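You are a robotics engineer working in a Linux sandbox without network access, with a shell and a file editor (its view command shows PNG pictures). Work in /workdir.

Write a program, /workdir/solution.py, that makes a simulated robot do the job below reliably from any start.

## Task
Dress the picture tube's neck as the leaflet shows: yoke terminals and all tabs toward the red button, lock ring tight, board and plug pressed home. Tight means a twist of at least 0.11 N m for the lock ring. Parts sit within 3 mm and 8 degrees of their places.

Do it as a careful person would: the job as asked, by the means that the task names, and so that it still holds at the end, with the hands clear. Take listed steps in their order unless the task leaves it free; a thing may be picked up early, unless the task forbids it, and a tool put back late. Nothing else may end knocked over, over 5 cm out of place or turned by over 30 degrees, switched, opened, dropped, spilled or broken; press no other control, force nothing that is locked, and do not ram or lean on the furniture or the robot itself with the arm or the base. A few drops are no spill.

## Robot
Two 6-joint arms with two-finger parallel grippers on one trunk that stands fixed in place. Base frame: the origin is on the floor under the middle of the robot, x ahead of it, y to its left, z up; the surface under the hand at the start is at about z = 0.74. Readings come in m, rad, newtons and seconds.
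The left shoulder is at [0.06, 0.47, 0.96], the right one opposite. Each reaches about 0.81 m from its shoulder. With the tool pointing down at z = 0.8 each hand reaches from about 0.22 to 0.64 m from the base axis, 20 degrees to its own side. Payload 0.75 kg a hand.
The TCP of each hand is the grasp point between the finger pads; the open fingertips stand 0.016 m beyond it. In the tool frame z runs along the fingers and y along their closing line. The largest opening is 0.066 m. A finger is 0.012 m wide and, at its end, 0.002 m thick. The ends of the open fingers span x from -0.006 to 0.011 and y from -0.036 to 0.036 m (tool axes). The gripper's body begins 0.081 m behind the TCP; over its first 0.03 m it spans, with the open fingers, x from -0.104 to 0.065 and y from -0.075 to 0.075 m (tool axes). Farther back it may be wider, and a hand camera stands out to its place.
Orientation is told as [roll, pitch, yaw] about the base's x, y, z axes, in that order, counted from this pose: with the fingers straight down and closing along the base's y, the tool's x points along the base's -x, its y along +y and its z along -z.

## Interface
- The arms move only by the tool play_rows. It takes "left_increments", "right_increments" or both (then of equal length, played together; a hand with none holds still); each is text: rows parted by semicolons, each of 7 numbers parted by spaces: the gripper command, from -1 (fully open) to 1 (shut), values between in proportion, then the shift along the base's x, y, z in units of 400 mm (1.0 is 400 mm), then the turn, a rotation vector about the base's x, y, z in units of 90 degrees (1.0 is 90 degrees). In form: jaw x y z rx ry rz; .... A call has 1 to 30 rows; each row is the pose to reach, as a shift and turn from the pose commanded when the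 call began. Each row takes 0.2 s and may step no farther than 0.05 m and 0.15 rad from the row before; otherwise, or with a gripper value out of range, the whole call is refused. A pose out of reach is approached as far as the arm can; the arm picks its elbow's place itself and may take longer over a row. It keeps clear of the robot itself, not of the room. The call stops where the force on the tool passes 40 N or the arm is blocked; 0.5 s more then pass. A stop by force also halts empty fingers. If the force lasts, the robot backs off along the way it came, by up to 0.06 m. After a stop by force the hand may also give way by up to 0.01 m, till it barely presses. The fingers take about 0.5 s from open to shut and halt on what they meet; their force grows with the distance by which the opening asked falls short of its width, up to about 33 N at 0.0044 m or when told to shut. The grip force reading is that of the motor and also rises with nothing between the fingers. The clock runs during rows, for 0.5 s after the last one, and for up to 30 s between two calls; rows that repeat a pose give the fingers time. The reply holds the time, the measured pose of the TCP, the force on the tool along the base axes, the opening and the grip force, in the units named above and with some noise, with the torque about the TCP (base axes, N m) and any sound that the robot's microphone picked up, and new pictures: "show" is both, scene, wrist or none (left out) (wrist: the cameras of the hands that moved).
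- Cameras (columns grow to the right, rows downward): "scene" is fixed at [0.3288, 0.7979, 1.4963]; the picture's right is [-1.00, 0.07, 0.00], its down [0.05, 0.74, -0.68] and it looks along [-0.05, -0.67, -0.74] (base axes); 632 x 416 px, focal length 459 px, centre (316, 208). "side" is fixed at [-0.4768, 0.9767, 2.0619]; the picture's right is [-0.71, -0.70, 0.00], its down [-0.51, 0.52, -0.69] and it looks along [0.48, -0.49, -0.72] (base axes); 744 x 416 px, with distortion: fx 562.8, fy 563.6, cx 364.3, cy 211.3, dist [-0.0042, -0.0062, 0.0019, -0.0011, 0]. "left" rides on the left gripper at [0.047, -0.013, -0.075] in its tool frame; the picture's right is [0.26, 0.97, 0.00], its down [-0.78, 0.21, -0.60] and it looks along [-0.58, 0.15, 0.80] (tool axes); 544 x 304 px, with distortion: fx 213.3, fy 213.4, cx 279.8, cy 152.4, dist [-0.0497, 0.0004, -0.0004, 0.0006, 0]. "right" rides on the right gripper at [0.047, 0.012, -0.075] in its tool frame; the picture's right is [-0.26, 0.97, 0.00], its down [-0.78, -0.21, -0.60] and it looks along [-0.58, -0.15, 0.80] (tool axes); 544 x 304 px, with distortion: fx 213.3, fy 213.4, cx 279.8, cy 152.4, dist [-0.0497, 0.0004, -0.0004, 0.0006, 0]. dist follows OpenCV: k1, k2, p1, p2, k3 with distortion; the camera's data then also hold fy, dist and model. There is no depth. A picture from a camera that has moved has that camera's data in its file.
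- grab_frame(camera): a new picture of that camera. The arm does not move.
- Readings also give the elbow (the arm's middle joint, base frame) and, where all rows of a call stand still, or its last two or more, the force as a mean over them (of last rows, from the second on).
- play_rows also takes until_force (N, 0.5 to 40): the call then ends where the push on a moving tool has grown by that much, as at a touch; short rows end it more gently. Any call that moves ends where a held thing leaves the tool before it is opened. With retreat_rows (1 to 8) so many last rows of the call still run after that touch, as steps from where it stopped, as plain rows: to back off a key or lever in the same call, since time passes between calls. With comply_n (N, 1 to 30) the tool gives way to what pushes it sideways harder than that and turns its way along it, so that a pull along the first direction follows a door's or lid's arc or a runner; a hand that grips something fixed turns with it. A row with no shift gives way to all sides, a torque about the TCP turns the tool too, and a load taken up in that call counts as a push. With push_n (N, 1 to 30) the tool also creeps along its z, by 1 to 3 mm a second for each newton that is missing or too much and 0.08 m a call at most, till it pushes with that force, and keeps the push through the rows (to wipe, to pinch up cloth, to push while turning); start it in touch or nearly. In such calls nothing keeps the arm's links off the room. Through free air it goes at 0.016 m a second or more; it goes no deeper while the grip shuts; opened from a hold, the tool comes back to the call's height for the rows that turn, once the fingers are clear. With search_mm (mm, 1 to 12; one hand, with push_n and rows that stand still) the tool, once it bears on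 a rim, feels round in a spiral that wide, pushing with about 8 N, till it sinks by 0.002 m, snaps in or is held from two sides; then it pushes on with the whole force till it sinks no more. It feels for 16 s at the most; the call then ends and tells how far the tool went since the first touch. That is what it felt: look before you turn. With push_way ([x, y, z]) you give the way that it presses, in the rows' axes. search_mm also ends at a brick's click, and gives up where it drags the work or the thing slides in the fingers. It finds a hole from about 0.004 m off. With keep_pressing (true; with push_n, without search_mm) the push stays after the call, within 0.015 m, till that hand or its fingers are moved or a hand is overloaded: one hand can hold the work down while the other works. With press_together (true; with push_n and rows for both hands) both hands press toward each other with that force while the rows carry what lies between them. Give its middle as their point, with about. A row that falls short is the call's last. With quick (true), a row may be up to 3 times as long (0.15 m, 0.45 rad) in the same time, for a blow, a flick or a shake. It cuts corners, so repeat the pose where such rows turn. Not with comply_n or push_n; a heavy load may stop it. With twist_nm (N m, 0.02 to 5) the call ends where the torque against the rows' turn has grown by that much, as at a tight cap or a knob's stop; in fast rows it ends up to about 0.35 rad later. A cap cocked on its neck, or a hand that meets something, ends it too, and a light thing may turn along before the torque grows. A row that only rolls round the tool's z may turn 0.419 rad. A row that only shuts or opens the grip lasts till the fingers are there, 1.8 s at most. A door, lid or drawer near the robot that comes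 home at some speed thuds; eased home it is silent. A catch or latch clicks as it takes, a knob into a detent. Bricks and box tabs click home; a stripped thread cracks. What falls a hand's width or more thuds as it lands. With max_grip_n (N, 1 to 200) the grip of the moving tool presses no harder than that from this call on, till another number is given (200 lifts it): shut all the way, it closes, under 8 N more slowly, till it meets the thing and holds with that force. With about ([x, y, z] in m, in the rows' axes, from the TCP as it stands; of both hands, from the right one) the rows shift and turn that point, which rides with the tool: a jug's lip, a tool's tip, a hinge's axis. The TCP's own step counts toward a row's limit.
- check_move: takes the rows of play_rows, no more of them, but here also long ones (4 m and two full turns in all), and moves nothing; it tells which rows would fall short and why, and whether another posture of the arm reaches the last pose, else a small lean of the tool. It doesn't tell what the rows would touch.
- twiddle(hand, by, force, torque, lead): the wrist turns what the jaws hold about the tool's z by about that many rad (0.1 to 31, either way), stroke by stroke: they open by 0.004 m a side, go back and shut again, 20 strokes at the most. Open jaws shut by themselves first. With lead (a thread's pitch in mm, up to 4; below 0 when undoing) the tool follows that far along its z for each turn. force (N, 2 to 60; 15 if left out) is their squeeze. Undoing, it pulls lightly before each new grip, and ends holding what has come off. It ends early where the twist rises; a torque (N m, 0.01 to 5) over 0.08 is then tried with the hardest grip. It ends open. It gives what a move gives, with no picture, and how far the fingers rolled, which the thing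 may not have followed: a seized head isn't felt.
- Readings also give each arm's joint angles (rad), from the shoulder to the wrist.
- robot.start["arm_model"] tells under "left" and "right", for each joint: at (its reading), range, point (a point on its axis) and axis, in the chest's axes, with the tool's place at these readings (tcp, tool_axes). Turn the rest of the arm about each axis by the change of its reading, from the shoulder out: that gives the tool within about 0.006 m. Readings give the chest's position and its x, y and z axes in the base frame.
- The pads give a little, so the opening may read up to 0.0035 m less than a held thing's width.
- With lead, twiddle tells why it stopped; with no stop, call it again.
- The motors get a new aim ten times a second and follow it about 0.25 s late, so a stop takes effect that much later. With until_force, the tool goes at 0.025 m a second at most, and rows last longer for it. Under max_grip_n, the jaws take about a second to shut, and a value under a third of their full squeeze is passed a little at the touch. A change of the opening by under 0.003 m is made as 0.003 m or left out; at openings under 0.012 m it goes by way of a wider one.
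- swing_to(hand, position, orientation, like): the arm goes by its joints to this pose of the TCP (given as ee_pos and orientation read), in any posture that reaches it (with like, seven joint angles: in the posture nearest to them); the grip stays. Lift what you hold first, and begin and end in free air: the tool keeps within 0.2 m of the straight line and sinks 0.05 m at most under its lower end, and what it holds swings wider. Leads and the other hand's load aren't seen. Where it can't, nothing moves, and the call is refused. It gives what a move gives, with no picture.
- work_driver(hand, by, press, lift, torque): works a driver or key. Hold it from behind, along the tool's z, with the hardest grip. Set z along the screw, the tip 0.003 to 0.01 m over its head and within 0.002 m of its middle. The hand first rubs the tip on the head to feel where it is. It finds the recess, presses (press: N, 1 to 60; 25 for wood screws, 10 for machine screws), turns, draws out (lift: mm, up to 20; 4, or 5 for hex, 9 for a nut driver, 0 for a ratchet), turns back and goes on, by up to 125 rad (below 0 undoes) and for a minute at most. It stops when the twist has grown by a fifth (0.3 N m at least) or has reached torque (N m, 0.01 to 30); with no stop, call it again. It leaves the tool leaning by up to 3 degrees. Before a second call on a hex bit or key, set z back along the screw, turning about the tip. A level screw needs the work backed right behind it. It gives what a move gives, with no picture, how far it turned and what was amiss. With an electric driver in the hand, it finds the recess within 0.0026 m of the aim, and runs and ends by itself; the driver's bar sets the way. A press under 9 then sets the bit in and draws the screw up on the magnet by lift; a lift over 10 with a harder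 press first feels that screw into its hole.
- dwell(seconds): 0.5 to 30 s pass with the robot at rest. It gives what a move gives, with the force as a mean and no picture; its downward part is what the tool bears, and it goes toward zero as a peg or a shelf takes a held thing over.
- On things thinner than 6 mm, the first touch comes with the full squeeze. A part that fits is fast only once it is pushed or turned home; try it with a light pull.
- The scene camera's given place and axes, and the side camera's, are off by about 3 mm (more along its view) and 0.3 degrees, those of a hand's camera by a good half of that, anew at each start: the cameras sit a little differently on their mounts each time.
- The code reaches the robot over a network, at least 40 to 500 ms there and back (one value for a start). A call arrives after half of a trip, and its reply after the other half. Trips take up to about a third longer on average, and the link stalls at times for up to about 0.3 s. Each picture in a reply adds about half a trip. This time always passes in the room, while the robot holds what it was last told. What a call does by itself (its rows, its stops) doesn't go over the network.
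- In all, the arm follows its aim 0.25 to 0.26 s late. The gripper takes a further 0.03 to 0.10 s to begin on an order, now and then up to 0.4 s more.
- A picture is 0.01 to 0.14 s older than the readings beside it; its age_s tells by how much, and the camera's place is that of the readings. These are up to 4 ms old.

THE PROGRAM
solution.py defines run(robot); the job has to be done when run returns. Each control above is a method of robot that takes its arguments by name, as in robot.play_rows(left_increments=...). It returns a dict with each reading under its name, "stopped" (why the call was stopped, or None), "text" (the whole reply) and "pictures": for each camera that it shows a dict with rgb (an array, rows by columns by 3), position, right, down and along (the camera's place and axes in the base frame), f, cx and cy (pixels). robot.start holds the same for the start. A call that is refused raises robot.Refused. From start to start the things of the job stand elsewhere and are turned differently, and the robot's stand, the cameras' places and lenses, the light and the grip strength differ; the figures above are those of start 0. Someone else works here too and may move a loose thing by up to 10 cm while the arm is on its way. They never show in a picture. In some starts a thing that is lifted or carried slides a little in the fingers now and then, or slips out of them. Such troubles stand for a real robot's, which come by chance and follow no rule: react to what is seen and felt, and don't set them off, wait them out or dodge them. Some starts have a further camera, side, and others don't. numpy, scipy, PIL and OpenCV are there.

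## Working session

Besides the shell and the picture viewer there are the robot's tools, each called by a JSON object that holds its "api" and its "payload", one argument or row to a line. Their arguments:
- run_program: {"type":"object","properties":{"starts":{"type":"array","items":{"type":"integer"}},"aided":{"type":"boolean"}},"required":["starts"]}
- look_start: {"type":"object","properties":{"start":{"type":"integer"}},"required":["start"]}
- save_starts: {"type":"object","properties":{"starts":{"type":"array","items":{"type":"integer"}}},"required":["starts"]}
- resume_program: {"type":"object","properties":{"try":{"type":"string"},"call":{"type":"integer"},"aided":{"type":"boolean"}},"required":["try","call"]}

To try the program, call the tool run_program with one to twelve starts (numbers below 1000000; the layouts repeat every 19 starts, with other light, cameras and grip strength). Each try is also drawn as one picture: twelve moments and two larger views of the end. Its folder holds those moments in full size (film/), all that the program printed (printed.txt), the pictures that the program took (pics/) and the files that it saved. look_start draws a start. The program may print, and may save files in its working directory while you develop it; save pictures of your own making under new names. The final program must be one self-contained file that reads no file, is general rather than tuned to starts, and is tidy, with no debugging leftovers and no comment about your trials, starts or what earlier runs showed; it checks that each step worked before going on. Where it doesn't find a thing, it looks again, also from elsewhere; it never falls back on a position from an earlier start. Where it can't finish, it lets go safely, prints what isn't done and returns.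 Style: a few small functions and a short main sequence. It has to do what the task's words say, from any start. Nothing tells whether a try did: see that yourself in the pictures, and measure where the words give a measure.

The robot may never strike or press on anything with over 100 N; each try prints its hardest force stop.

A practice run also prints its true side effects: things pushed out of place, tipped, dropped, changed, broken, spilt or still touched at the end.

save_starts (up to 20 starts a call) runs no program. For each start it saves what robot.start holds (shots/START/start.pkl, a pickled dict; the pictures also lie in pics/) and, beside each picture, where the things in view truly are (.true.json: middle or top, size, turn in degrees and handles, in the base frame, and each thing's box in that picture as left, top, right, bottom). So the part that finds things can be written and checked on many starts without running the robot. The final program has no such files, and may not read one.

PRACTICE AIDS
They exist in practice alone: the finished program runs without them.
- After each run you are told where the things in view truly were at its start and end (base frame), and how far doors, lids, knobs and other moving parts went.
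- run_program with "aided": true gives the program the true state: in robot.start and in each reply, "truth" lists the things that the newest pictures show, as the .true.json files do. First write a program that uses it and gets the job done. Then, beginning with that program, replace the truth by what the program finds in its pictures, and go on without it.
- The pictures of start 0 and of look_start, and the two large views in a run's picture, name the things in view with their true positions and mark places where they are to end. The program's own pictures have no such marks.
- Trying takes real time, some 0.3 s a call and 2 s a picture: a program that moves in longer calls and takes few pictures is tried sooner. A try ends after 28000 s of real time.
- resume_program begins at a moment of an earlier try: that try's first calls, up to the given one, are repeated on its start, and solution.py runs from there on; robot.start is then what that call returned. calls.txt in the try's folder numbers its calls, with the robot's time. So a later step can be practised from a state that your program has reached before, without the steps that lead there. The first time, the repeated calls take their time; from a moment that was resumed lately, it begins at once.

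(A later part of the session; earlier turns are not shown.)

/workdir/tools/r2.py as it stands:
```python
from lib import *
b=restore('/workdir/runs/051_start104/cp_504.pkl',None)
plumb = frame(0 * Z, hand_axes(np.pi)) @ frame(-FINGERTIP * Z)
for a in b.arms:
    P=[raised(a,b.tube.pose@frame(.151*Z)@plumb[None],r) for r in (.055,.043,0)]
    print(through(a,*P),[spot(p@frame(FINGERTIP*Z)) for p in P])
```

```bash
cd /workdir; cat dev/rec.py dev/r2.py dev/x6.py tools/build.sh tools/ed.py tools/lib.py tools/p2.py tools/b1.py
```

```text
import pickle,time,os,sys
np.set_printoptions(precision=2,suppress=True,linewidth=200)
LIMIT=3000; CALLS=1500
class Overtime(Exception): pass
class Recorder:
    def __init__(s,robot):
        s.t0=time.time(); s.n0=0
        s.robot=robot; s.start=robot.start; s.Refused=robot.Refused; s.f=open('rec.pkl','wb'); s.n=-1; s.truth={}; s.keep('start',{},robot.start)
    def keep(s,name,k,r):
        s.n+=1; s.last=r
        if not isinstance(r,Exception):
            r=dict(r); r['pictures']={c:{**p,'rgb':cv2.imencode('.png',p['rgb'])[1]} for c,p in r.get('pictures',{}).items()}
        pickle.dump((name,k,r if isinstance(r,dict) else str(r)),s.f); s.f.flush()
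    def __getattr__(s,name):
        def call(**k):
            if time.time()-s.t0>LIMIT or s.n-s.n0>CALLS: raise Overtime()
            t=time.time()
            try: r=getattr(s.robot,name)(**k); r['wall']=time.time()-t
            except s.Refused as e: s.keep(name,k,e); print('REFUSED',name,e); raise
            s.keep(name,k,r)
            if r.get('stopped'): print(f'  [{s.n}] STOP',name,r['stopped'])
            for l in r['text'].split('\n'):
                if not l.startswith(('left_','right_','left joints allow','right joints allow','clock','chest','stops so far')) and l.strip() and name!='grab_frame' and l not in str(r.get('stopped')): print(f'  [{s.n}] text:',l[:300])
            return r
        return call

def _globals(): return {id(v):k for k,v in globals().items() if isinstance(v,(type,np.ndarray,Shape))}
def checkpoint(bench,label):
    G=_globals(); rec=bench.robot
    class P(pickle.Pickler):
        def persistent_id(s,o): return '*robot' if o is rec else G.get(id(o))
    with open(f'cp_{rec.n}.pkl','wb') as f: P(f).dump(bench)
    print(f'== checkpoint {rec.n} {label} cpu {time.process_time():.0f}')
def restore(path,robot):
    class U(pickle.Unpickler):
        def persistent_load(s,k): return robot if k=='*robot' else globals()[k]
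    return U(open(path,'rb')).load()
def begin(robot):
    """fresh bench, or the one of the checkpoint named in dev/resume.txt"""
    robot=Recorder(robot)
    if robot.start['clock']<1: return Bench(robot),False
    d,n=open('/workdir/dev/resume.txt').read().split(); robot.n=robot.n0=int(n); open('first.txt','w').write(n); open('from.txt','w').write(d)
    return restore(f'/workdir/runs/{d}/cp_{n}.pkl',robot),True
VERBOSE=True

CENTRE={'cushion':(0,3),'yoke':(2.5,43),'spacer':(0,1.5),'lock ring':(0,6),'board':(0,12.5),'plug':(0,4),'tube':(0,93)}
def true_near(T,name,pose):
    x,z=CENTRE.get(name,(5.5,2)); p=spot(pose@frame((x*MM,0,z*MM)))
    key={'yoke':'yoke','spacer':'spacer','cushion':'cushion','lock ring':'lock','board':'neck board','plug':'plug','tube':'picture tube'}.get(name,'magnet')
    T=[t for t in T if key in t['name']]
    return (p,min(T,key=lambda t:length(np.array(t['centre'])-p))) if T else (p,None)
def log_bias(bench,view):
    T=bench.robot.last.get('truth'); T=T['things'] if isinstance(T,dict) else T; arm=view.arm
    if not T or not arm.held or length(spot(arm.pose)-spot(bench.tube.pose)-.17*Z)>.06: return
    p0,t0=true_near(T,'tube',bench.tube.pose); p,t=true_near(T,arm.held,arm.pose@arm.grip)
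    if t and t0:
        e=(p-p0-bench.stack_shift(view))-(np.array(t['centre'])-t0['centre']); y=unit(arm.pose[:3,1]*[1,1,0]); u=np.cross(y,Z)
        print(bench.robot.n,arm.held.replace(' ','_'),arm.name,*('%.2f'%(v*1e3) for v in (e@u,e@y,e[2])),t['tilt'],'%.1f'%(slant(arm.pose@arm.grip)/DEG),'%.0f'%(180-slant(arm.pose)/DEG),file=open('bias.txt','a'))
_observe=Bench.observe
def _logged(bench,view,*a):
    r=_observe(bench,view,*a)
    if isinstance(bench.robot,Recorder): log_bias(bench,view)
    return r
Bench.observe=_logged

import builtins
def print(*a,**k):
    if 'file' in k: return builtins.print(*a,**k)
    with open('log.txt','a') as f: builtins.print(*a,file=f)
    if a and isinstance(a[0],str) and a[0].startswith(('Setback','Stopped','The neck','While','end')): builtins.print(*a)

def truth_of(bench,keys):
    T=bench.robot.last.get('truth') or []; T=T['things'] if isinstance(T,dict) else T
    return [(t['name'][:4],t['centre'],t['yaw'],t['tilt']) for t in T if any(k in t['name'] for k in keys)]
def run(robot):
    global VERBOSE; VERBOSE=False
    bench,resumed=begin(robot); fitted=0
    try:
        if not resumed:
            survey(bench)
            print('survey cpu %.0f'%time.process_time(),bench.missing(),spot(bench.tube.pose)*1e3)
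        for fitted in range(getattr(bench,'index',0),len(ORDER)):
            bench.index=fitted; checkpoint(bench,ORDER[fitted]); fit_part(bench,fitted)
        print("The neck is dressed.")
    except (Trouble,Lost) as trouble:
        print(f"Stopped: {trouble}. Not done: {', '.join(ORDER[fitted:])}.")
    except Overtime: print('end: overtime at',ORDER[fitted],bench.robot.n); return
    stand_clear(bench)
    print('end cpu %.0f clock %.0f calls %d wall %.0f'%(time.process_time(),bench.arms[0].reply['clock'],bench.robot.n,time.time()-bench.robot.t0))

def T_of(rob):
    T=rob.last.get('truth') or []; return T['things'] if isinstance(T,dict) else T
def plug_truth(bench):
    T=T_of(bench.robot); p=[t for t in T if 'plug' in t['name']]; b=[t for t in T if 'neck board' in t['name']]
    return ((np.array(p[0]['centre'])-b[0]['centre'])*1e3,p[0]['yaw'],p[0]['tilt']) if p and b else None
def own(arm,newtons,radii):
    q=arm.near(shifted(arm.pose,-2*MM*Z))
    for r in radii:
        arm.play(list(arm.pressing(q,newtons)+arm.circling(14,r*MM)))
        print('      own',r,plug_truth(BENCH),arm.reply[arm.name+'_force'],arm.snapped)
        if arm.snapped: break
    arm.ease()
def builtin(arm,newtons):
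    arm.play([arm.aim]*3,push_n=newtons,search_mm=3,push_way=[0,0,-1])
    print('      builtin',plug_truth(BENCH),arm.reply[arm.name+'_force'],arm.snapped,arm.reply['stopped'])
def run(robot):
    global VERBOSE,BENCH; VERBOSE=False
    bench,resumed=begin(robot); BENCH=bench
    try:
        if not resumed:
            survey(bench); checkpoint(bench,'board')
            place_part(bench,'board')
            if not bench.stack[-1].home: press_home(bench,bench.stack[-1])
            checkpoint(bench,'plug')
            for bench.setbacks in range(4):
                try: recover(bench); arm=fetch(bench,'plug'); break
                except Trouble as t: print('Setback',t)
            checkpoint(bench,'held')
        arm=[a for a in bench.arms if a.held][0]; name='plug'; arm.snapped=False
        seats=seats_for(bench,name); seat=carry_to(bench,arm,seats)
        spin,clear=inverse(seats.poses[0,0])@seat,seats.rise-6*MM
        above=lambda h: shifted(seat_for(bench,name)@spin,h*Z)
        line_up(bench,arm,lambda:above(clear),1.5*MM,feel_grip); mouth=mouth_height(bench,name)
        print('lean',180-slant(arm.pose)/DEG)
        u=unit(np.cross(arm.pose[:3,1],Z)); v=np.cross(Z,u)
        for k,(a,b) in enumerate([(0,0),(1.5,0),(0,1.5),(-1.5,0),(0,-1.5),(0,0)]):
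            for method in ('own','builtin'):
                aside=(a*u+b*v)*MM
                shift=aside+line_up(bench,arm,lambda:shifted(above(mouth+2*MM),aside),.9*MM,glance)
                print('TRIAL',method,a,b,bench.robot.n,plug_truth(bench))
                if method=='own':
                    arm.wiggle(shifted(above(mouth-3*MM),shift)@inverse(arm.grip),MM); print('      wiggled',plug_truth(bench))
                    own(arm,7,(1,2,3))
                else: builtin(arm,6)
                view=glance(bench,arm)
                share,grip=grip_seen(bench,view,SLIP*[.3,.3,.3,.5,1,1],(3,2))
                miss=offset(shifted(above(mouth),bench.stack_shift(view)),arm.pose@steadied(arm,grip))
                print('      seen',miss*[1e3,1e3,1e3,57,57,57],round(share,2),'tipped %.1f'%(gap(grip,arm.grip)[1]/DEG),plug_truth(bench))
                arm.go(shifted(arm.pose,(clear-mouth+7*MM)*Z),3*MM); arm.snapped=False
                if method=='builtin': arm.swing(arm.q)
                print('      back',plug_truth(bench))
                feel_grip(bench,arm)
                if not plug_truth(bench) or plug_truth(bench)[0][2]<25: raise Lost('stuck')
    except (Trouble,Lost) as trouble: print(f"Stopped: {trouble}.")
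    except Overtime: print('end: overtime'); return
#!/bin/bash
# build.sh [extra files]: solution.py = src/*.py + extras
cd /workdir; cat src/*.py "$@" > solution.py; python3 -m py_compile solution.py && wc -l solution.py
def edit(name,*pairs):
    p=f'/workdir/src/{name}.py'; s=open(p).read()
    for a,b in pairs:
        if isinstance(a,tuple):
            i=s.index(a[0]); j=s.index(a[1],i) if a[1] else len(s); s=s[:i]+b+s[j:]
        else:
            assert a in s,a; s=s.replace(a,b)
    open(p,'w').write(s)
import sys,pickle,json,glob,time,os
os.environ['OMP_NUM_THREADS']=os.environ['OPENBLAS_NUM_THREADS']='1'
for _f in sorted(glob.glob('/workdir/'+os.environ.get('SRC','src')+'/*.py')): exec(compile(open(_f).read(),_f,'exec'))
from PIL import Image
cv2.setNumThreads(1)
np.set_printoptions(precision=2,suppress=True,linewidth=220)
def truth(s):
    d={}
    for f in glob.glob(f'/workdir/shots/{s%19}/pics/*.true.json'):
        for t in json.load(open(f))['things']: d[t['name'],tuple(t['centre'])]=t
    return list(d.values())
RINGS={(-.09,.16):'cushion',(-.09,.24):'red ring',(-.09,.315):'blue ring',(-.005,.315):'spacer',(-.09,-.16):'spacer',(-.09,-.235):'blue ring',(-.09,-.31):'yellow ring',(-.005,-.235):'yellow ring',(-.005,-.31):'red ring'}
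def true_poses(s):
    T=truth(s); g=lambda n:[t for t in T if t['name']==n][0]
    tb=np.array(g('picture tube')['centre']); out=[('tube',upright([*tb[:2],MAT],np.pi))]
    for k,n in RINGS.items(): out.append((n,upright([*(tb[:2]+k),.756],0 if k in((-.09,.24),(-.09,-.31)) else np.pi)))
    for n,m in(('lock ring','lock ring'),('board','neck board'),('yoke','deflection yoke')):
        t=g(m); P=upright([*t['centre'][:2],MAT],(t['yaw']-90)*DEG)
        out.append((n,P@frame([-.0025,0,0]) if n=='yoke' else P))
    return out
def overlay(view,items,size=300,zoom=None):
    """items: (shape, pose in camera, others); crop round the first"""
    c=view.project(apply(items[0][1],items[0][0].points)); lo,hi=c.min(0),c.max(0); mid=(lo+hi)/2; half=zoom or max((hi-lo).max()*.62,14); k=size/2/half
    M=np.array([[-k,0,size/2+k*mid[0]],[0,-k,size/2+k*mid[1]]])
    im=(255*np.clip(view.image[...,:3]/235,0,1)**.75)*(0.55+.45*view.image[...,3:])+(1-view.image[...,3:])*[0,0,40]
    im=cv2.warpAffine(im.astype(np.uint8),M,(size,size),flags=cv2.INTER_CUBIC)
    for shape,pose,others in items:
        pts,_,_,px,n,a,b=expected_edges(view,shape,pose,others)
        if len(pts)==0: continue
        sh,ok=find_edges(view,px,n,a,b,2)
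        for p,q,o in zip(px,px+n*sh[:,None],ok):
            cv2.circle(im,tuple((M@[*p,1]*4).astype(int)),4,(0,255,255) if o else (255,0,255),-1,cv2.LINE_AA,2)
            if o: cv2.line(im,tuple((M@[*p,1]*4).astype(int)),tuple((M@[*q,1]*4).astype(int)),(255,255,0),1,cv2.LINE_AA,2)
    return im
def label(im,text):
    for i,t in enumerate(text.split('\n')): cv2.putText(im,t,(2,12+13*i),0,.42,(0,255,0),1,cv2.LINE_AA)
    return im
def sheet(ims,cols=5,name='/workdir/v/a.png'):
    ims=list(ims)+[ims[0]*0]*(-len(ims)%cols)
    Image.fromarray(np.vstack([np.hstack(ims[i:i+cols]) for i in range(0,len(ims),cols)])).save(name)
def records(d):
    out=[]
    with open(f'/workdir/runs/{d}/rec.pkl','rb') as f:
        while True:
            try: n,k,r=pickle.load(f)
            except (EOFError,pickle.UnpicklingError): return out
            out.append((n,k,r))
def decoded(r): return {**r,'pictures':{c:{**p,'rgb':cv2.imdecode(p['rgb'],1)} for c,p in r['pictures'].items()}}
class Replay:
    class Refused(Exception): pass
    class End(Exception): pass
    def __init__(s,d): s.R=records(d); s.start=decoded(s.R[0][2]); s.n=0
    def __getattr__(s,name):
        def call(**k):
            s.n+=1
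            if s.n>=len(s.R) or s.R[s.n][0]!=name: raise s.End(f'call {s.n} {name}')
            if isinstance(s.R[s.n][2],str): raise s.Refused(s.R[s.n][2])
            return decoded(s.R[s.n][2])
        return call
def compare(bench,s):
    TP=true_poses(s); t=[x for x in truth(s) if 'plug' in x['name']][0]; TP.append(('plug',upright(t['centre'],t['yaw']*DEG)))
    shift=spot(bench.tube.pose)-spot(TP[0][1]) if bench.tube else 0*Z; print(' tube shift',shift*1e3,'missing',bench.missing()); 
    T=bench.tube.pose@inverse(TP[0][1]) if bench.tube else np.eye(4)
    for m in bench.loose+bench.stack:
        P=min([T@P for n,P in TP if n==m.name],key=lambda P:length(spot(P)-spot(m.pose)))
        if m.name=='plug': o=np.r_[(spot(m.pose@frame(4*MM*Z))-spot(P))*1e3,slant(m.pose)/DEG-t['tilt'],m.pose[2,1]/DEG,wrap(np.arctan2(m.pose[1,1],m.pose[0,1])-t['yaw']*DEG,np.pi)/DEG]
        else: o=offset(P,m.pose)*[1e3,1e3,1e3,57,57,57]; o[5]=wrap(o[5],m.shape.period*57.3) if m.shape.period else 0
        if length(o[:3])>1.5 or length(o[3:])>3 or len(m.sightings)<2 or os.environ.get('ALL'): print(f'   {m.name:12s} n={len(m.sightings)}',o.round(1),'flat' if m.spread is FLAT else 'loose')
exec(open('/workdir/dev/rec.py').read())
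def replay_from(d,n):
    """bench of checkpoint n, with a robot that replays what followed"""
    r=Replay(d); first=int(open(f'/workdir/runs/{d}/first.txt').read()) if os.path.exists(f'/workdir/runs/{d}/first.txt') else 0
    r.n=n-first; src=d
    if n==first and first: src=open(f'/workdir/runs/{d}/from.txt').read()
    return restore(f'/workdir/runs/{src}/cp_{n}.pkl',r)
np.set_printoptions(precision=2,suppress=True,linewidth=220)
"""plans for every layout, from true poses"""
from lib import *
import lib; lib.VERBOSE=False
def ideal(s):
    class Stub: pass
    r=Stub(); r.start=pickle.load(open(f'/workdir/shots/{s}/start.pkl','rb')); b=Bench(r); b.rough=False
    for n,P in true_poses(s): b.add(b.stack if n=='tube' else b.loose,n,P,FLAT)
    t=[x for x in truth(s) if 'plug' in x['name']][0]
    b.add(b.loose,'plug',upright(t['centre'],(t['yaw']-90)*DEG)@frame(0*Z,turn(Y,t['tilt']*DEG))@frame(-4*MM*Z),FLAT)
    b.fixtures+=[(REST,upright(spot(m.pose),np.pi)) for m in b.loose if m.name in ON_RESTS]+[(SHAPES['holder'],frame(spot(b.tube.pose)+(.08,-.275,0)))]
    return b
if __name__=='__main__':
  lib.print=lambda *a:None
  for s in map(int,sys.argv[1:]):
    b=ideal(s); txt=f'start {s}:'
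    for name in ORDER:
        t=time.time(); plan,st=plan_for(b,name); marks=[m for m in b.loose if m.name==name]
        if plan.cost>1 or st or name=='plug': txt+=f' | {name} {plan.cost:.1f}'+(f' {plan.arm.name[0]} lean {180-slant(plan.grasp.tool)/DEG:.0f}' if plan.arm else '')+(' FERRY' if st else '')+' %.0fs'%(time.time()-t)
        b.loose.remove(plan.mark or marks[0]); b.add(b.stack,name,seat_for(b,name),SEATED)
    print(txt,flush=True)
from lib import *
d='052_start123'; R=records(d); b=restore(f'/workdir/runs/{d}/cp_706.pkl',Replay(d)); ims=[]
b.loose=[m for m in b.loose if m.name!='board']
P=frame([.4855,-.0539,.7737],turn(Z,2*DEG)@turn(Y,np.pi))
for n in range(736,900):
    if R[n][0]!='grab_frame': continue
    arm=[a for a in b.arms if a.name==R[n][1]['camera']][0]
    j=max(i for i in range(n) if isinstance(R[i][2],dict) and 'left_force' in R[i][2]); arm.read(R[j][2]); b.robot.n=n-1; v=arm.look()
    if share_seen(v,SHAPES['board'],P,b.scenery(v))>.7:
        c=inverse(v.pose)@P
        rgb,_=v.sample(v.project(apply(c,np.array([[15,15,13],[-15,0,13],[15,-15,13],[7,0,0],[-7,0,0],[0,9,0]])*MM))[None]); a,b_,l=tones(rgb[0])
        print(n,np.arctan2(b_,a)[:3]/DEG,np.hypot(a,b_),l,b.slide(v,'board',P,9*MM)[0].max())
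        ims.append(label(overlay(v,[(SHAPES['board'],c,b.scenery(v))],260),str(n)))
sheet(ims[:18],6)
```

```bash
cd /workdir/tools; (timeout 560 python3 p2.py 0 1 2 3 4 5 6 7 8 9 > /tmp/p2a.txt 2>&1 &) ; timeout 560 python3 p2.py 10 11 12 13 14 15 16 17 18 > /tmp/p2b.txt 2>&1; sleep 20; cat /tmp/p2a.txt /tmp/p2b.txt
```

```text
start 0: | red ring 1.0 r lean 8 FERRY 10s | yellow ring 0.0 r lean 8 FERRY 13s | board 2.0 l lean 45 0s | plug 3.0 r lean 68 FERRY 9s
start 1: | yellow ring 1.1 r lean 40 1s | yellow ring 1.1 r lean 40 0s | board 1.9 l lean 38 0s | plug 0.8 r lean 83 0s
start 2: | blue ring 0.3 r lean 8 FERRY 13s | plug 2.1 r lean 68 FERRY 11s
start 3: | cushion 1.2 l lean 32 6s | plug 0.4 r lean 60 0s
start 4: | yellow ring 1.6 l lean 32 1s | plug 0.7 r lean 60 FERRY 4s
start 5: | cushion 1.6 l lean 8 4s | plug 0.4 r lean 60 0s
start 6: | plug 0.4 r lean 60 0s
start 7: | red ring 1.8 r lean 40 1s | yellow ring 1.7 r lean 48 1s | plug 0.9 r lean 90 FERRY 8s
start 8: | cushion 1.6 l lean 8 4s | plug 0.4 r lean 60 0s
start 9: | cushion 1.7 l lean 8 3s | plug 0.5 r lean 83 0s
start 10: | cushion 1.6 l lean 8 6s | plug 0.4 r lean 60 0s
start 11: | cushion 1.5 l lean 24 7s | blue ring 0.7 r lean 40 FERRY 11s | plug 0.4 r lean 60 0s
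start 12: | blue ring 0.0 l lean 8 FERRY 20s | plug 1.1 r lean 98 0s
start 13: | plug 0.4 r lean 60 0s
start 14: | cushion 1.2 l lean 40 9s | red ring 1.0 r lean 8 FERRY 11s | yellow ring 0.0 r lean 8 FERRY 12s | plug 0.6 r lean 45 FERRY 6s
start 15: | yellow ring 1.1 r lean 40 1s | yellow ring 1.0 r lean 40 1s | board 1.1 r lean 45 0s | plug 0.8 r lean 75 0s
start 16: | plug 0.4 r lean 60 0s
start 17: | cushion 1.2 l lean 40 9s | red ring 1.0 r lean 8 FERRY 7s | yellow ring 0.0 r lean 8 FERRY 11s | board 2.0 l lean 45 0s | plug 0.9 r lean 75 FERRY 5s
start 18: | cushion 1.5 l lean 24 4s | plug 2.4 r lean 113 27s
```

```bash
cd /workdir/tools; (SRC=old/src_052 timeout 560 python3 p2.py 0 1 2 3 4 5 6 7 8 9 > /tmp/p2a.txt 2>&1 &) ; SRC=old/src_052 timeout 560 python3 p2.py 10 11 12 13 14 15 16 17 18 > /tmp/p2b.txt 2>&1; sleep 20; cat /tmp/p2a.txt /tmp/p2b.txt; diff ../old/src_052/60_hold.py ../src/60_hold.py
```

```text
start 0: | red ring 1.0 r lean 8 FERRY 7s | yellow ring 0.0 r lean 8 FERRY 9s | board 1.2 l lean 40 0s | plug 3.0 r lean 68 FERRY 6s
start 1: | yellow ring 1.1 r lean 40 1s | yellow ring 1.1 r lean 40 0s | board 1.3 l lean 40 0s | plug 0.8 r lean 83 0s
start 2: | blue ring 0.3 r lean 8 FERRY 9s | plug 1.8 r lean 68 1s
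start 3: | cushion 1.2 l lean 32 5s | plug 0.4 r lean 60 0s
start 4: | yellow ring 1.6 l lean 32 1s | plug 0.7 r lean 60 FERRY 3s
start 5: | cushion 1.6 l lean 8 4s | plug 0.4 r lean 60 0s
start 6: | plug 0.4 r lean 60 0s
start 7: | red ring 1.8 r lean 40 1s | yellow ring 1.7 r lean 48 1s | plug 0.9 r lean 90 FERRY 9s
start 8: | cushion 1.6 l lean 8 4s | plug 0.4 r lean 60 0s
start 9: | cushion 1.7 l lean 8 2s | plug 0.5 r lean 83 0s
start 10: | cushion 1.6 l lean 8 4s | plug 0.4 r lean 60 0s
start 11: | cushion 1.5 l lean 24 6s | blue ring 0.7 r lean 40 FERRY 11s | plug 0.4 r lean 60 0s
start 12: | blue ring 0.0 l lean 8 FERRY 16s | plug 1.1 r lean 98 0s
start 13: | plug 0.4 r lean 60 0s
start 14: | cushion 1.2 l lean 40 7s | red ring 1.0 r lean 8 FERRY 10s | yellow ring 0.0 r lean 8 FERRY 11s | plug 0.6 r lean 45 FERRY 6s
start 15: | yellow ring 1.1 r lean 40 1s | yellow ring 1.0 r lean 40 0s | plug 0.8 r lean 75 0s
start 16: | plug 0.4 r lean 60 0s
start 17: | cushion 1.2 l lean 40 7s | red ring 1.0 r lean 8 FERRY 6s | yellow ring 0.0 r lean 8 FERRY 13s | board 1.2 l lean 40 0s | plug 0.9 r lean 75 FERRY 6s
start 18: | cushion 1.5 l lean 24 6s | plug 2.9 r lean 105 21s
29a30
> ALL_ROUND = np.arange(-180, 180, 7.5) * DEG
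42a44,48
> def reaching(level, yaw, lean, depth):
>     """The tool pose whose fingertips reach so many millimetres past a level on a part's axis."""
>     return frame(level * MM * Z, hand_axes(yaw, lean)) @ frame(depth * MM * Z - FINGERTIP)
> 
> 
47c53
<         return (lean / (45 * DEG) - 0.2) ** 2
---
>         return min((lean / (45 * DEG) - 0.2) ** 2, 2)
48a55
>     sides = ((0, 20 * MM), (np.pi / 2, 12 * MM), (np.pi, 20 * MM), (-np.pi / 2, 12 * MM))
50c57
<         return [Grasp(frame(level * MM * Z, hand_axes(yaw, lean)) @ frame(-FINGERTIP + depth * MM * Z), 20 * MM,
---
>         return [Grasp(reaching(level, yaw, lean, depth), width,
53c60
<                 for yaw in (0, np.pi) for lean in np.arange(-135, 136, 7.5) * DEG for depth in (-2, 2, 4.5)
---
>                 for yaw, width in sides for lean in ALL_ROUND for depth in (-2, 2, 4.5)
56,57c63,65
<         return [Grasp(pinch(yaw * DEG, lean, 17 * MM), width * MM, cost(lean))
<                 for yaw, width in ((0, 20), (90, 12), (180, 20), (270, 12)) for lean in LEANS]
---
>         by_edges = [Grasp(reaching(14, yaw, lean, depth), 46 * MM, cost(lean) + (10 - depth) / 8)
>                     for yaw, _ in sides for lean in ALL_ROUND for depth in (10, 5)]
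>         return by_edges + [Grasp(pinch(yaw, lean, 17 * MM), width, cost(lean) + 1.5) for yaw, width in sides for lean in LEANS]
59,60c67
<         return [Grasp(frame(74 * MM * Z, hand_axes(yaw, lean)) @ frame(-FINGERTIP + 8 * MM * Z), 30 * MM, cost(lean))
<                 for yaw in YAWS for lean in np.arange(-64, 65, 8) * DEG]
---
>         return [Grasp(reaching(74, yaw, lean, 8), 30 * MM, cost(lean)) for yaw in YAWS for lean in ALL_ROUND[abs(ALL_ROUND) < 2]]
70,72d76
<     if name == "plug":
<         floor = apply(pose, SHAPES[name].points)[:, 2].min() + 1.5 * MM
<         return [grasp for grasp in grasps(name, 0) if apply(pose @ grasp.tool, FINGER_ENDS)[:, 2].min() > floor]
74,77c78,93
<         return grasps(name, 3 * MM)
<     if bench.on_neck(pose):
<         return grasps(name, 0.8 * MM)
<     return grasps(name, -5 * MM if pose[2, 3] > MAT + 5 * MM else -0.5 * MM)
---
>         lowest = 3 * MM
>     elif name not in ON_RESTS:
>         lowest = 0
>     else:
>         lowest = 0.8 * MM if bench.on_neck(pose) else -5 * MM if pose[2, 3] > MAT + 5 * MM else -0.5 * MM
>     options = grasps(name, lowest)
>     tools = pose @ np.array([grasp.tool for grasp in options])
>     floor = bottom(SHAPES[name], pose) + 1.5 * MM if name == "plug" else LEVELS.min() - 3 * MM
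>     free = (apply(tools, FINGER_ENDS)[..., 2].min(1) > floor) & (bottom(HAND, tools) > LEVELS.min())
>     return list(itertools.compress(options, free))
> 
> 
> def firm(name, tool):
>     """Whether a part held like this can be fitted: the plug pivots unless the fingers reach past its axis."""
>     across = np.cross(tool[:3, 1], Z)
>     return name != "plug" or (apply(tool, FINGER_ENDS) @ across * np.copysign(1, tool[:3, 2] @ across)).max() > 0.8 * MM
108a125
>     name: str
111c128
<     rise: np.ndarray
---
>     rise: np.ndarray = 40 * MM
121a139,140
>         if bench.on_neck(self.poses[0, 0]) and not firm(self.name, grasp.tool):
>             return np.inf, None, None
124,125c143,144
<         lift = max(-apply(grasp.tool, fingers(grasp.width).points)[:, 2].min(), 0) + 1.5 * MM
<         costs, q = ways(arm, shifted(tools, lift * Z), self.rise - lift)
---
>         lift = np.maximum(bottom(SHAPES[self.name], self.poses[:, :1]) - bottom(fingers(grasp.width), tools[:, :1]), 0) + 1.5 * MM
>         costs, q = ways(arm, shifted(tools, np.multiply.outer(lift, Z)), np.maximum(self.rise - lift, 5 * MM))
129a149,168
> @dataclass
> class Tippings:
>     """Places where a part that cannot be laid down rightly is let go just over the job board, as nearly right as can be."""
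>     name: str
>     places: np.ndarray
> 
>     def choose(self, bench, arm, grasp, without, known=None):
>         tools = frame(0 * Z, hand_axes(YAWS[::2], ALL_ROUND[abs(ALL_ROUND) < 1.6, None]))
>         poses = tools @ inverse(grasp.tool)
>         part = bottom(SHAPES[self.name], poses[:, 0])
>         fall = np.maximum(part - np.minimum(bottom(HAND, tools[:, 0]) - 8 * MM, bottom(fingers(grasp.width), tools[:, 0])), 0)
>         askew = slant(poses[:, 0] @ inverse(lying(self.name)))
>         if self.name not in ("board", "yoke"):
>             askew = abs(wrap(askew, np.pi))
>         costs = (askew / (45 * DEG)) ** 2 + (fall / (20 * MM)) ** 2
>         poses = shifted(poses, self.places[:, None, None] + np.multiply.outer(fall - part, Z)[:, None])
>         berths = Berths(self.name, np.concatenate(poses), np.tile(costs, len(self.places)), tries=30)
>         return berths.choose(bench, arm, grasp, without, known)
> 
> 
144c183,184
<     options = grasps_at(bench, mark.name, pose)
---
>     if not (options := grasps_at(bench, mark.name, pose)):
>         return Plan(np.inf)
151a192,201
> def free_spots(bench, name, mark=None):
>     """Some places on the job board with room for a part, near the middle of both arms' reach."""
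>     grid = [spot(bench.tube.pose) + (x, y, 0) for x in np.arange(-0.16, 0.1, 0.02) for y in np.arange(-0.32, 0.33, 0.02)]
>     places = []
>     for place in sorted(grid, key=lambda place: length(place[:2] - (0.36, 0))):
>         if len(places) < 4 and all(length(place - other) > 55 * MM for other in places):
>             places += [place] * int(bench.room_at(place, mark) > SHAPES[name].radius + 14 * MM)
>     return np.reshape(places, (-1, 3))
> 
> 
154d203
<     tube = spot(bench.tube.pose)
158,163c207
<     grid = [tube + (x, y, 0) for x in np.arange(-0.16, 0.1, 0.02) for y in np.arange(-0.32, 0.33, 0.02)]
<     places = sorted(rests, key=lambda place: abs(place[1]))[:4]
<     count = len(places)
<     for place in sorted(grid, key=lambda place: length(place[:2] - (0.36, 0))):
<         if len(places) < count + 4 and all(length(place - other) > 55 * MM for other in places[count:]):
<             places += [place] * int(bench.room_at(place, mark) > SHAPES[name].radius + 14 * MM)
---
>     places = [*sorted(rests, key=lambda place: abs(place[1]))[:4], *free_spots(bench, name, mark)]
166c210
<     return Berths(poses @ twins(name), 1.0 * (name in ON_RESTS) * (poses[:, 0, 2, 3] < MAT + 5 * MM), 40 * MM)
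---
>     return Berths(name, poses @ twins(name), 1.0 * (name in ON_RESTS) * (poses[:, 0, 2, 3] < MAT + 5 * MM))
306c350
<     return -apply(inverse(arm.grip), fingers(arm.width).points)[:, 2].min()
---
>     return -bottom(fingers(arm.width), inverse(arm.grip))
319c363
<     goal[2, 3] += max(0.7 * MM, MAT + MM - apply(goal, fingers(arm.width).points)[:, 2].min())
---
>     goal[2, 3] += max(0.7 * MM, MAT + MM - bottom(fingers(arm.width), goal))
330c374
<     """Lay the held part down at a free place: flat if that can be done, else as it hangs under the hand."""
---
>     """Lay the held part down at a free place, flat if that can be done."""
332d375
<     berths = free_places(bench, arm.held)
334c377
<         put_down(bench, arm, berths)
---
>         put_down(bench, arm, free_places(bench, arm.held))
336,338c379
<         poses = frame(spot(berths.poses[:, :1]), hand_axes(YAWS) @ arm.grip[:3, :3])
<         poses[..., 2, 3] += MAT - apply(poses, SHAPES[arm.held].points)[..., 2].min(-1)
<         put_down(bench, arm, Berths(poses, -berths.costs, berths.rise))
---
>         put_down(bench, arm, Tippings(arm.held, free_spots(bench, arm.held)))
```

```bash
cd /workdir; tools/build.sh dev/rec.py dev/r2.py
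```

```text
2240 solution.py
```

{"api": "run_program", "payload": {
  "starts": [133,134,136,137,140,148],
  "aided": true
}}

```text
start 133: the program ran to its end; ended at 1875 s after 836 calls; force stops 0; side effects: none; picture: runs/053_start133/film.png
truly, at the start (base frame, m): rubber cushion middle [0.335, 0.31, 0.759], turned -90.0 degrees; deflection yoke middle [0.467, 0.372, 0.791], turned -158.0 degrees; magnet ring middle [0.415, -0.16, 0.758], turned -90.0 degrees; magnet ring middle [0.34, 0.39, 0.758], turned 90.0 degrees; spacer ring middle [0.42, 0.465, 0.757], turned -90.0 degrees; magnet ring middle [0.33, -0.085, 0.758], turned -90.0 degrees; magnet ring middle [0.33, 0.465, 0.758], turned -90.0 degrees; spacer ring middle [0.335, -0.01, 0.757], turned -90.0 degrees; magnet ring middle [0.34, -0.16, 0.758], turned 90.0 degrees; magnet ring middle [0.415, -0.085, 0.758], turned -90.0 degrees; lock ring middle [0.436, 0.011, 0.754], turned -136.0 degrees; neck board middle [0.505, -0.03, 0.76], turned -90.0 degrees; spark gap plug middle [0.378, -0.146, 0.754], turned 138.0 degrees; picture tube middle [0.425, 0.15, 0.841], turned -90.0 degrees; tube job board middle [0.49, 0.15, 0.752], turned -90.0 degrees; tube leaflet middle [0.651, 0.15, 0.881], turned -90.0 degrees
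truly, at the end (base frame, m): rubber cushion middle [0.425, 0.151, 0.821], turned 91.0 degrees; deflection yoke middle [0.422, 0.15, 0.867], turned -88.0 degrees; magnet ring middle [0.419, 0.15, 0.868], turned -89.0 degrees; magnet ring middle [0.418, 0.149, 0.864], turned -88.0 degrees; spacer ring middle [0.425, 0.15, 0.882], turned 90.0 degrees; magnet ring middle [0.419, 0.149, 0.879], turned -89.0 degrees; magnet ring middle [0.419, 0.149, 0.875], turned -86.0 degrees; spacer ring middle [0.424, 0.149, 0.871], turned 109.0 degrees; magnet ring middle [0.42, 0.149, 0.89], turned -90.0 degrees; magnet ring middle [0.419, 0.149, 0.886], turned -90.0 degrees; lock ring middle [0.424, 0.15, 0.898], turned 29.0 degrees; neck board middle [0.425, 0.15, 0.935], turned -90.0 degrees; spark gap plug middle [0.425, 0.15, 0.952], turned 90.0 degrees; pocket torch middle [0.335, -0.535, 0.787], turned -86.0 degrees; valve carton middle [0.265, -0.535, 0.778], turned -86.0 degrees
The neck is dressed.
end cpu 275 clock 1875 calls 836 wall 1448

start 134: the program ran to its end; ended at 190 s after 108 calls; force stops 0; side effects: pt cushion is still touched; picture: runs/053_start134/film.png
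truly, at the start (base frame, m): rubber cushion middle [0.335, 0.26, 0.759], turned -90.0 degrees; deflection yoke middle [0.478, 0.297, 0.791], turned -19.0 degrees; magnet ring middle [0.415, -0.21, 0.758], turned -90.0 degrees; magnet ring middle [0.34, 0.34, 0.758], turned 90.0 degrees; spacer ring middle [0.42, 0.415, 0.757], turned -90.0 degrees; magnet ring middle [0.33, -0.135, 0.758], turned -90.0 degrees; magnet ring middle [0.33, 0.415, 0.758], turned -90.0 degrees; spacer ring middle [0.335, -0.06, 0.757], turned -90.0 degrees; magnet ring middle [0.34, -0.21, 0.758], turned 90.0 degrees; magnet ring middle [0.415, -0.135, 0.758], turned -90.0 degrees; lock ring middle [0.42, -0.06, 0.754], turned -90.0 degrees; neck board middle [0.492, -0.087, 0.76], turned -45.0 degrees; spark gap plug middle [0.456, -0.162, 0.754], turned 141.0 degrees; picture tube middle [0.425, 0.1, 0.841], turned -90.0 degrees; tube job board middle [0.49, 0.1, 0.752], turned -90.0 degrees; tube leaflet middle [0.651, 0.1, 0.881], turned -90.0 degrees
truly, at the end (base frame, m): rubber cushion middle [0.295, 0.495, 1.095], turned -30.0 degrees; deflection yoke middle [0.478, 0.297, 0.791], turned -19.0 degrees; magnet ring middle [0.415, -0.21, 0.758], turned -90.0 degrees; magnet ring middle [0.34, 0.34, 0.758], turned 90.0 degrees; spacer ring middle [0.42, 0.415, 0.757], turned -90.0 degrees; magnet ring middle [0.33, -0.135, 0.758], turned -90.0 degrees; magnet ring middle [0.33, 0.415, 0.758], turned -90.0 degrees; spacer ring middle [0.335, -0.06, 0.757], turned -90.0 degrees; magnet ring middle [0.34, -0.21, 0.758], turned 90.0 degrees; magnet ring middle [0.415, -0.135, 0.758], turned -90.0 degrees; lock ring middle [0.42, -0.06, 0.754], turned -90.0 degrees; neck board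 middle [0.492, -0.087, 0.76], turned -45.0 degrees; spark gap plug middle [0.456, -0.162, 0.754], turned 141.0 degrees; pocket torch middle [0.335, -0.585, 0.787], turned -86.0 degrees; valve carton middle [0.265, -0.585, 0.778], turned -86.0 degrees
Setback: the left arm cannot swing on from here.
Setback: the left arm cannot swing on from here.
Setback: the left arm cannot swing on from here.
Setback: the left arm cannot swing on from here.
Setback: the left arm cannot swing on from here.
Setback: the left arm cannot swing on from here.
Setback: the left arm cannot swing on from here.
Setback: the left arm cannot swing on from here.
Setback: the left arm cannot swing on from here.
Setback: the left arm cannot swing on from here.
Stopped: the cushion could not be fitted. Not done: cushion, yoke, red ring, red ring, spacer, blue ring, blue ring, spacer, yellow ring, yellow ring, lock ring, board, plug.
While standing clear: the left arm cannot swing on from here.
end cpu 83 clock 190 calls 108 wall 253

start 136: the program ran to its end; ended at 1302 s after 720 calls; force stops 0; side effects: none; picture: runs/053_start136/film.png
truly, at the start (base frame, m): rubber cushion middle [0.285, 0.16, 0.759], turned -90.0 degrees; deflection yoke middle [0.41, 0.233, 0.791], turned -5.0 degrees; magnet ring middle [0.365, -0.31, 0.758], turned -90.0 degrees; magnet ring middle [0.29, 0.24, 0.758], turned 90.0 degrees; spacer ring middle [0.37, 0.315, 0.757], turned -90.0 degrees; magnet ring middle [0.28, -0.235, 0.758], turned -90.0 degrees; magnet ring middle [0.28, 0.315, 0.758], turned -90.0 degrees; spacer ring middle [0.285, -0.16, 0.757], turned -90.0 degrees; magnet ring middle [0.29, -0.31, 0.758], turned 90.0 degrees; magnet ring middle [0.365, -0.235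, 0.758], turned -90.0 degrees; lock ring middle [0.253, -0.091, 0.754], turned -146.0 degrees; neck board middle [0.428, -0.135, 0.76], turned -94.0 degrees; spark gap plug middle [0.356, -0.357, 0.754], turned 158.0 degrees; picture tube middle [0.375, 0.0, 0.841], turned -90.0 degrees; tube job board middle [0.44, 0.0, 0.752], turned -90.0 degrees; tube leaflet middle [0.601, 0.0, 0.881], turned -90.0 degrees
truly, at the end (base frame, m): rubber cushion middle [0.374, 0.001, 0.821], turned 89.0 degrees; deflection yoke middle [0.372, 0.0, 0.867], turned -90.0 degrees; magnet ring middle [0.37, 0.0, 0.864], turned -90.0 degrees; magnet ring middle [0.37, 0.0, 0.868], turned -90.0 degrees; spacer ring middle [0.375, 0.0, 0.871], turned 133.0 degrees; magnet ring middle [0.369, 0.001, 0.879], turned -90.0 degrees; magnet ring middle [0.37, 0.0, 0.875], turned -90.0 degrees; spacer ring middle [0.375, 0.001, 0.882], turned 90.0 degrees; magnet ring middle [0.369, 0.001, 0.886], turned -90.0 degrees; magnet ring middle [0.369, 0.001, 0.89], turned -93.0 degrees; lock ring middle [0.374, 0.0, 0.898], turned 35.0 degrees; neck board middle [0.375, 0.0, 0.935], turned -90.0 degrees; spark gap plug middle [0.375, 0.0, 0.952], turned 90.0 degrees; pocket torch middle [0.285, -0.685, 0.787], turned -86.0 degrees; valve carton middle [0.215, -0.685, 0.778], turned -86.0 degrees
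The neck is dressed.
end cpu 172 clock 492 calls 720 wall 1132

start 137: the program ran to its end; ended at 1597 s after 860 calls; force stops 0; side effects: none; picture: runs/053_start137/film.png
truly, at the start (base frame, m): rubber cushion middle [0.285, 0.36, 0.759], turned -90.0 degrees; deflection yoke middle [0.426, 0.416, 0.791], turned 31.0 degrees; magnet ring middle [0.365, -0.11, 0.758], turned -90.0 degrees; magnet ring middle [0.29, 0.44, 0.758], turned 90.0 degrees; spacer ring middle [0.37, 0.515, 0.757], turned -90.0 degrees; magnet ring middle [0.28, -0.035, 0.758], turned -90.0 degrees; magnet ring middle [0.28, 0.515, 0.758], turned -90.0 degrees; spacer ring middle [0.285, 0.04, 0.757], turned -90.0 degrees; magnet ring middle [0.29, -0.11, 0.758], turned 90.0 degrees; magnet ring middle [0.365, -0.035, 0.758], turned -90.0 degrees; lock ring middle [0.37, 0.04, 0.754], turned -90.0 degrees; neck board middle [0.437, 0.005, 0.76], turned 132.0 degrees; spark gap plug middle [0.38, -0.143, 0.754], turned -82.0 degrees; picture tube middle [0.375, 0.2, 0.841], turned -90.0 degrees; tube job board middle [0.44, 0.2, 0.752], turned -90.0 degrees; tube leaflet middle [0.601, 0.2, 0.881], turned -90.0 degrees
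truly, at the end (base frame, m): rubber cushion middle [0.376, 0.2, 0.821], turned -117.0 degrees; deflection yoke middle [0.373, 0.201, 0.867], turned -91.0 degrees; magnet ring middle [0.37, 0.201, 0.868], turned -91.0 degrees; magnet ring middle [0.37, 0.201, 0.864], turned -91.0 degrees; spacer ring middle [0.376, 0.201, 0.882], turned -74.0 degrees; magnet ring middle [0.37, 0.2, 0.875], turned -91.0 degrees; magnet ring middle [0.37, 0.201, 0.879], turned -89.0 degrees; spacer ring middle [0.376, 0.2, 0.871], turned 91.0 degrees; magnet ring middle [0.371, 0.201, 0.89], turned -91.0 degrees; magnet ring middle [0.37, 0.201, 0.886], turned -90.0 degrees; lock ring middle [0.376, 0.2, 0.898], turned 59.0 degrees; neck board middle [0.375, 0.2, 0.935], turned -90.0 degrees; spark gap plug middle [0.375, 0.2, 0.952], turned 90.0 degrees; pocket torch middle [0.285, -0.485, 0.787], turned -86.0 degrees; valve carton middle [0.215, -0.485, 0.778], turned -86.0 degrees; screen cloth middle [0.493, -0.586, 0.76], its own corners [[0.377, -0.541, 0.741], [0.424, -0.66, 0.741], [0.558, -0.603, 0.741], [0.505, -0.485, 0.741]], 20% lying open
Setback: the cushion has slipped out of the fingers.
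Setback: the fingers did not close on the spacer.
Setback: the plug does not go on.
Setback: the plug does not go on.
The neck is dressed.
end cpu 280 clock 1598 calls 860 wall 1473

start 140: the program ran to its end; ended at 2283 s after 1162 calls; force stops 0; side effects: none; picture: runs/053_start140/film.png
truly, at the start (base frame, m): rubber cushion middle [0.285, 0.31, 0.759], turned -90.0 degrees; deflection yoke middle [0.446, 0.496, 0.791], turned 65.0 degrees; magnet ring middle [0.365, -0.16, 0.758], turned -90.0 degrees; magnet ring middle [0.29, 0.39, 0.758], turned 90.0 degrees; spacer ring middle [0.37, 0.465, 0.757], turned -90.0 degrees; magnet ring middle [0.28, -0.085, 0.758], turned -90.0 degrees; magnet ring middle [0.28, 0.465, 0.758], turned -90.0 degrees; spacer ring middle [0.285, -0.01, 0.757], turned -90.0 degrees; magnet ring middle [0.29, -0.16, 0.758], turned 90.0 degrees; magnet ring middle [0.365, -0.085, 0.758], turned -90.0 degrees; lock ring middle [0.347, -0.008, 0.754], turned -111.0 degrees; neck board middle [0.427, 0.007, 0.76], turned -47.0 degrees; spark gap plug middle [0.51, -0.155, 0.754], turned 178.0 degrees; picture tube middle [0.375, 0.15, 0.841], turned -90.0 degrees; tube job board middle [0.44, 0.15, 0.752], turned -90.0 degrees; tube leaflet middle [0.601, 0.15, 0.881], turned -90.0 degrees
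truly, at the end (base frame, m): rubber cushion middle [0.375, 0.15, 0.821], turned 59.0 degrees; deflection yoke middle [0.373, 0.15, 0.867], turned -89.0 degrees; magnet ring middle [0.37, 0.15, 0.868], turned -89.0 degrees; magnet ring middle [0.37, 0.15, 0.864], turned -89.0 degrees; spacer ring middle [0.375, 0.15, 0.882], turned 90.0 degrees; magnet ring middle [0.369, 0.15, 0.879], turned -91.0 degrees; magnet ring middle [0.37, 0.15, 0.875], turned -90.0 degrees; spacer ring middle [0.375, 0.15, 0.871], turned 90.0 degrees; magnet ring middle [0.37, 0.15, 0.89], turned -92.0 degrees; magnet ring middle [0.37, 0.15, 0.886], turned -92.0 degrees; lock ring middle [0.375, 0.15, 0.898], turned 37.0 degrees; neck board middle [0.375, 0.15, 0.935], turned -89.0 degrees; spark gap plug middle [0.375, 0.15, 0.952], turned 91.0 degrees; pocket torch middle [0.285, -0.535, 0.787], turned -86.0 degrees; valve carton middle [0.215, -0.535, 0.778], turned -86.0 degrees; screen cloth middle [0.493, -0.636, 0.76], its own corners [[0.377, -0.591, 0.741], [0.424, -0.71, 0.741], [0.558, -0.653, 0.741], [0.505, -0.535, 0.741]], 20% lying open
Setback: the blue ring is not where it was.
Setback: the plug does not go on.
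Setback: the plug does not go on.
Setback: the plug does not go on.
Setback: the plug does not go on.
Setback: the plug does not go on.
The neck is dressed.
end cpu 451 clock 2283 calls 1162 wall 2068

start 148: the program ran to its end; ended at 1012 s after 506 calls; force stops 0; side effects: none; picture: runs/053_start148/film.png
truly, at the start (base frame, m): rubber cushion middle [0.335, 0.26, 0.759], turned -90.0 degrees; deflection yoke middle [0.495, 0.428, 0.791], turned 145.0 degrees; magnet ring middle [0.415, -0.21, 0.758], turned -90.0 degrees; magnet ring middle [0.34, 0.34, 0.758], turned 90.0 degrees; spacer ring middle [0.42, 0.415, 0.757], turned -90.0 degrees; magnet ring middle [0.33, -0.135, 0.758], turned -90.0 degrees; magnet ring middle [0.33, 0.415, 0.758], turned -90.0 degrees; spacer ring middle [0.335, -0.06, 0.757], turned -90.0 degrees; magnet ring middle [0.34, -0.21, 0.758], turned 90.0 degrees; magnet ring middle [0.415, -0.135, 0.758], turned -90.0 degrees; lock ring middle [0.42, -0.06, 0.754], turned -90.0 degrees; neck board middle [0.505, -0.08, 0.76], turned -90.0 degrees; spark gap plug middle [0.498, -0.247, 0.754], turned -120.0 degrees; picture tube middle [0.425, 0.1, 0.841], turned -90.0 degrees; tube job board middle [0.49, 0.1, 0.752], turned -90.0 degrees; tube leaflet middle [0.651, 0.1, 0.881], turned -90.0 degrees
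truly, at the end (base frame, m): rubber cushion middle [0.426, 0.1, 0.821], turned 91.0 degrees; deflection yoke middle [0.423, 0.1, 0.867], turned -90.0 degrees; magnet ring middle [0.42, 0.1, 0.868], turned -90.0 degrees; magnet ring middle [0.42, 0.1, 0.864], turned -90.0 degrees; spacer ring middle [0.426, 0.1, 0.871], turned 89.0 degrees; magnet ring middle [0.42, 0.1, 0.879], turned -90.0 degrees; magnet ring middle [0.42, 0.1, 0.875], turned -90.0 degrees; spacer ring middle [0.425, 0.1, 0.882], turned 106.0 degrees; magnet ring middle [0.42, 0.099, 0.886], turned -90.0 degrees; magnet ring middle [0.337, -0.065, 0.758], turned 1.0 degrees; lock ring middle [0.42, -0.06, 0.754], turned -90.0 degrees; neck board middle [0.505, -0.08, 0.76], turned -90.0 degrees; spark gap plug middle [0.498, -0.247, 0.754], turned -120.0 degrees; pocket torch middle [0.335, -0.585, 0.787], turned -86.0 degrees; valve carton middle [0.265, -0.585, 0.778], turned -86.0 degrees
Setback: the right arm cannot swing on from here.
Setback: the right arm cannot swing on from here.
Setback: the right arm cannot swing on from here.
Setback: the right arm cannot swing on from here.
Setback: the right arm cannot swing on from here.
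Setback: the right arm cannot swing on from here.
Setback: the right arm cannot swing on from here.
Setback: the right arm cannot swing on from here.
Setback: the right arm cannot swing on from here.
Setback: the right arm cannot swing on from here.
Stopped: the yellow ring could not be fitted. Not done: yellow ring, lock ring, board, plug.
end cpu 161 clock 789 calls 506 wall 816
```

```bash
cd /workdir; cp -r src old/src_053; head -40 runs/053_start134/log.txt | cut -c1-330; echo ......; grep -n -B12 -A8 -m1 "Setback" runs/053_start148/log.txt | cut -c1-330; grep -h REFUSED runs/0[45]*/log.txt runs/0[45]*/printed.txt 2>/dev/null| cut -c1-250 | sed 's/[0-9.-]\+/N/g' | sort | uniq -c
```

```text
   found yoke 0.7 [486.69 298.98 748.  ] -119.99999999999808
   found holder 0.78 [ 511.99 -176.69  748.  ] 9.399713093701965e-16
   found cushion 0.65 [341.41 261.41 756.  ] 2.086978105437711e-16
   found spacer 0.59 [339.96 -60.9  756.  ] -1.7278225195216613e-15
   found board 0.59 [497.91 -88.76 748.  ] 39.99999999999221
   found spacer 0.55 [425.93 415.52 756.  ] 9.521144196459235e-16
   found lock ring 0.5 [425.87 -61.   748.  ] -1.7278225195216613e-15
   found plug 0.47 [ 459.04 -168.13  754.  ] 60.00167885661167
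   examined plug [ 458.15 -164.72  753.71] slant 89 [np.float64(0.86), np.float64(1.0), np.float64(0.96)]
survey cpu 54 [] [430.37 100.28 747.98]
== checkpoint 64 cushion cpu 54
cushion left cost 0.97 lean 40 True [ 0.39  0.4   2.51 -0.84 -0.46  0.28] cpu 62 134.3
   mark [ 0.1  -0.18 -0.53  0.15  0.41  0.  ] True 0.76
   mark [-0.1  -0.17  0.05 -0.    0.05  0.  ] True 0.63
   width 0.0474 0.055 1.1 [-0.52  0.77 -0.15 -0.24 -0.27 -0.01]
   cushion [0.66] [-1.35  1.35  0.    0.    0.    0.  ]
REFUSED swing_to it found no way there; nothing moved
REFUSED swing_to it found no way there; nothing moved
Setback: the left arm cannot swing on from here.
REFUSED swing_to it found no way there; nothing moved
REFUSED swing_to it found no way there; nothing moved
Setback: the left arm cannot swing on from here.
REFUSED swing_to it found no way there; nothing moved
REFUSED swing_to it found no way there; nothing moved
Setback: the left arm cannot swing on from here.
REFUSED swing_to it found no way there; nothing moved
REFUSED swing_to it found no way there; nothing moved
Setback: the left arm cannot swing on from here.
REFUSED swing_to it found no way there; nothing moved
REFUSED swing_to it found no way there; nothing moved
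Setback: the left arm cannot swing on from here.
REFUSED swing_to it found no way there; nothing moved
REFUSED swing_to it found no way there; nothing moved
Setback: the left arm cannot swing on from here.
REFUSED swing_to it found no way there; nothing moved
REFUSED swing_to it found no way there; nothing moved
Setback: the left arm cannot swing on from here.
REFUSED swing_to it found no way there; nothing moved
REFUSED swing_to it found no way there; nothing moved
Setback: the left arm cannot swing on from here.
......
135-   miss [ 0.5  -0.01  0.96 -0.12  0.18  0.02] shift [ 1.1   0.23 -0.36]
136-   entered [-1.22  0.78 -9.    0.17  0.45  0.02] share 0.83 tipped 0.5 [1.7, 2.6, -1.6]
137-   down [-1.06 -1.47  3.54 -0.33 -0.02 -0.07] 5.7 [5.2, 8.8, 1.1]
138-   seated [ 0.42 -0.58 -0.21] tilt 1.0 spin -1.3 [0.88 0.74]
139-== checkpoint 446 yellow ring cpu 113
140-yellow ring right cost 1.19 lean 40 True [ 0.82  0.58  2.02  0.98 -0.2  -0.69] cpu 114 893.6
141-   mark [-0.08  0.07  0.04  0.16  0.49 -0.02] True 0.81
142-   mark [-0.12  0.12  0.02 -0.03 -0.02 -0.03] True 0.87
143-   width 0.0434 0.045 29.9 [-0.43  0.51 -0.28 -0.23 -0.2  -0.17]
144-   grip [0.85] 1 0.85 [ 0.54 -0.07 -0.73  0.1   0.11  1.07] 0.0434
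145-REFUSED swing_to it found no way there; nothing moved
146-REFUSED swing_to it found no way there; nothing moved
147:Setback: the right arm cannot swing on from here.
148-REFUSED swing_to it found no way there; nothing moved
149-REFUSED swing_to it found no way there; nothing moved
150-Setback: the right arm cannot swing on from here.
151-REFUSED swing_to it found no way there; nothing moved
152-REFUSED swing_to it found no way there; nothing moved
153-Setback: the right arm cannot swing on from here.
154-REFUSED swing_to it found no way there; nothing moved
155-REFUSED swing_to it found no way there; nothing moved
     51 REFUSED play_rows row N steps farther than a row can; nothing moved
    119 REFUSED swing_to it found no way there; nothing moved
```

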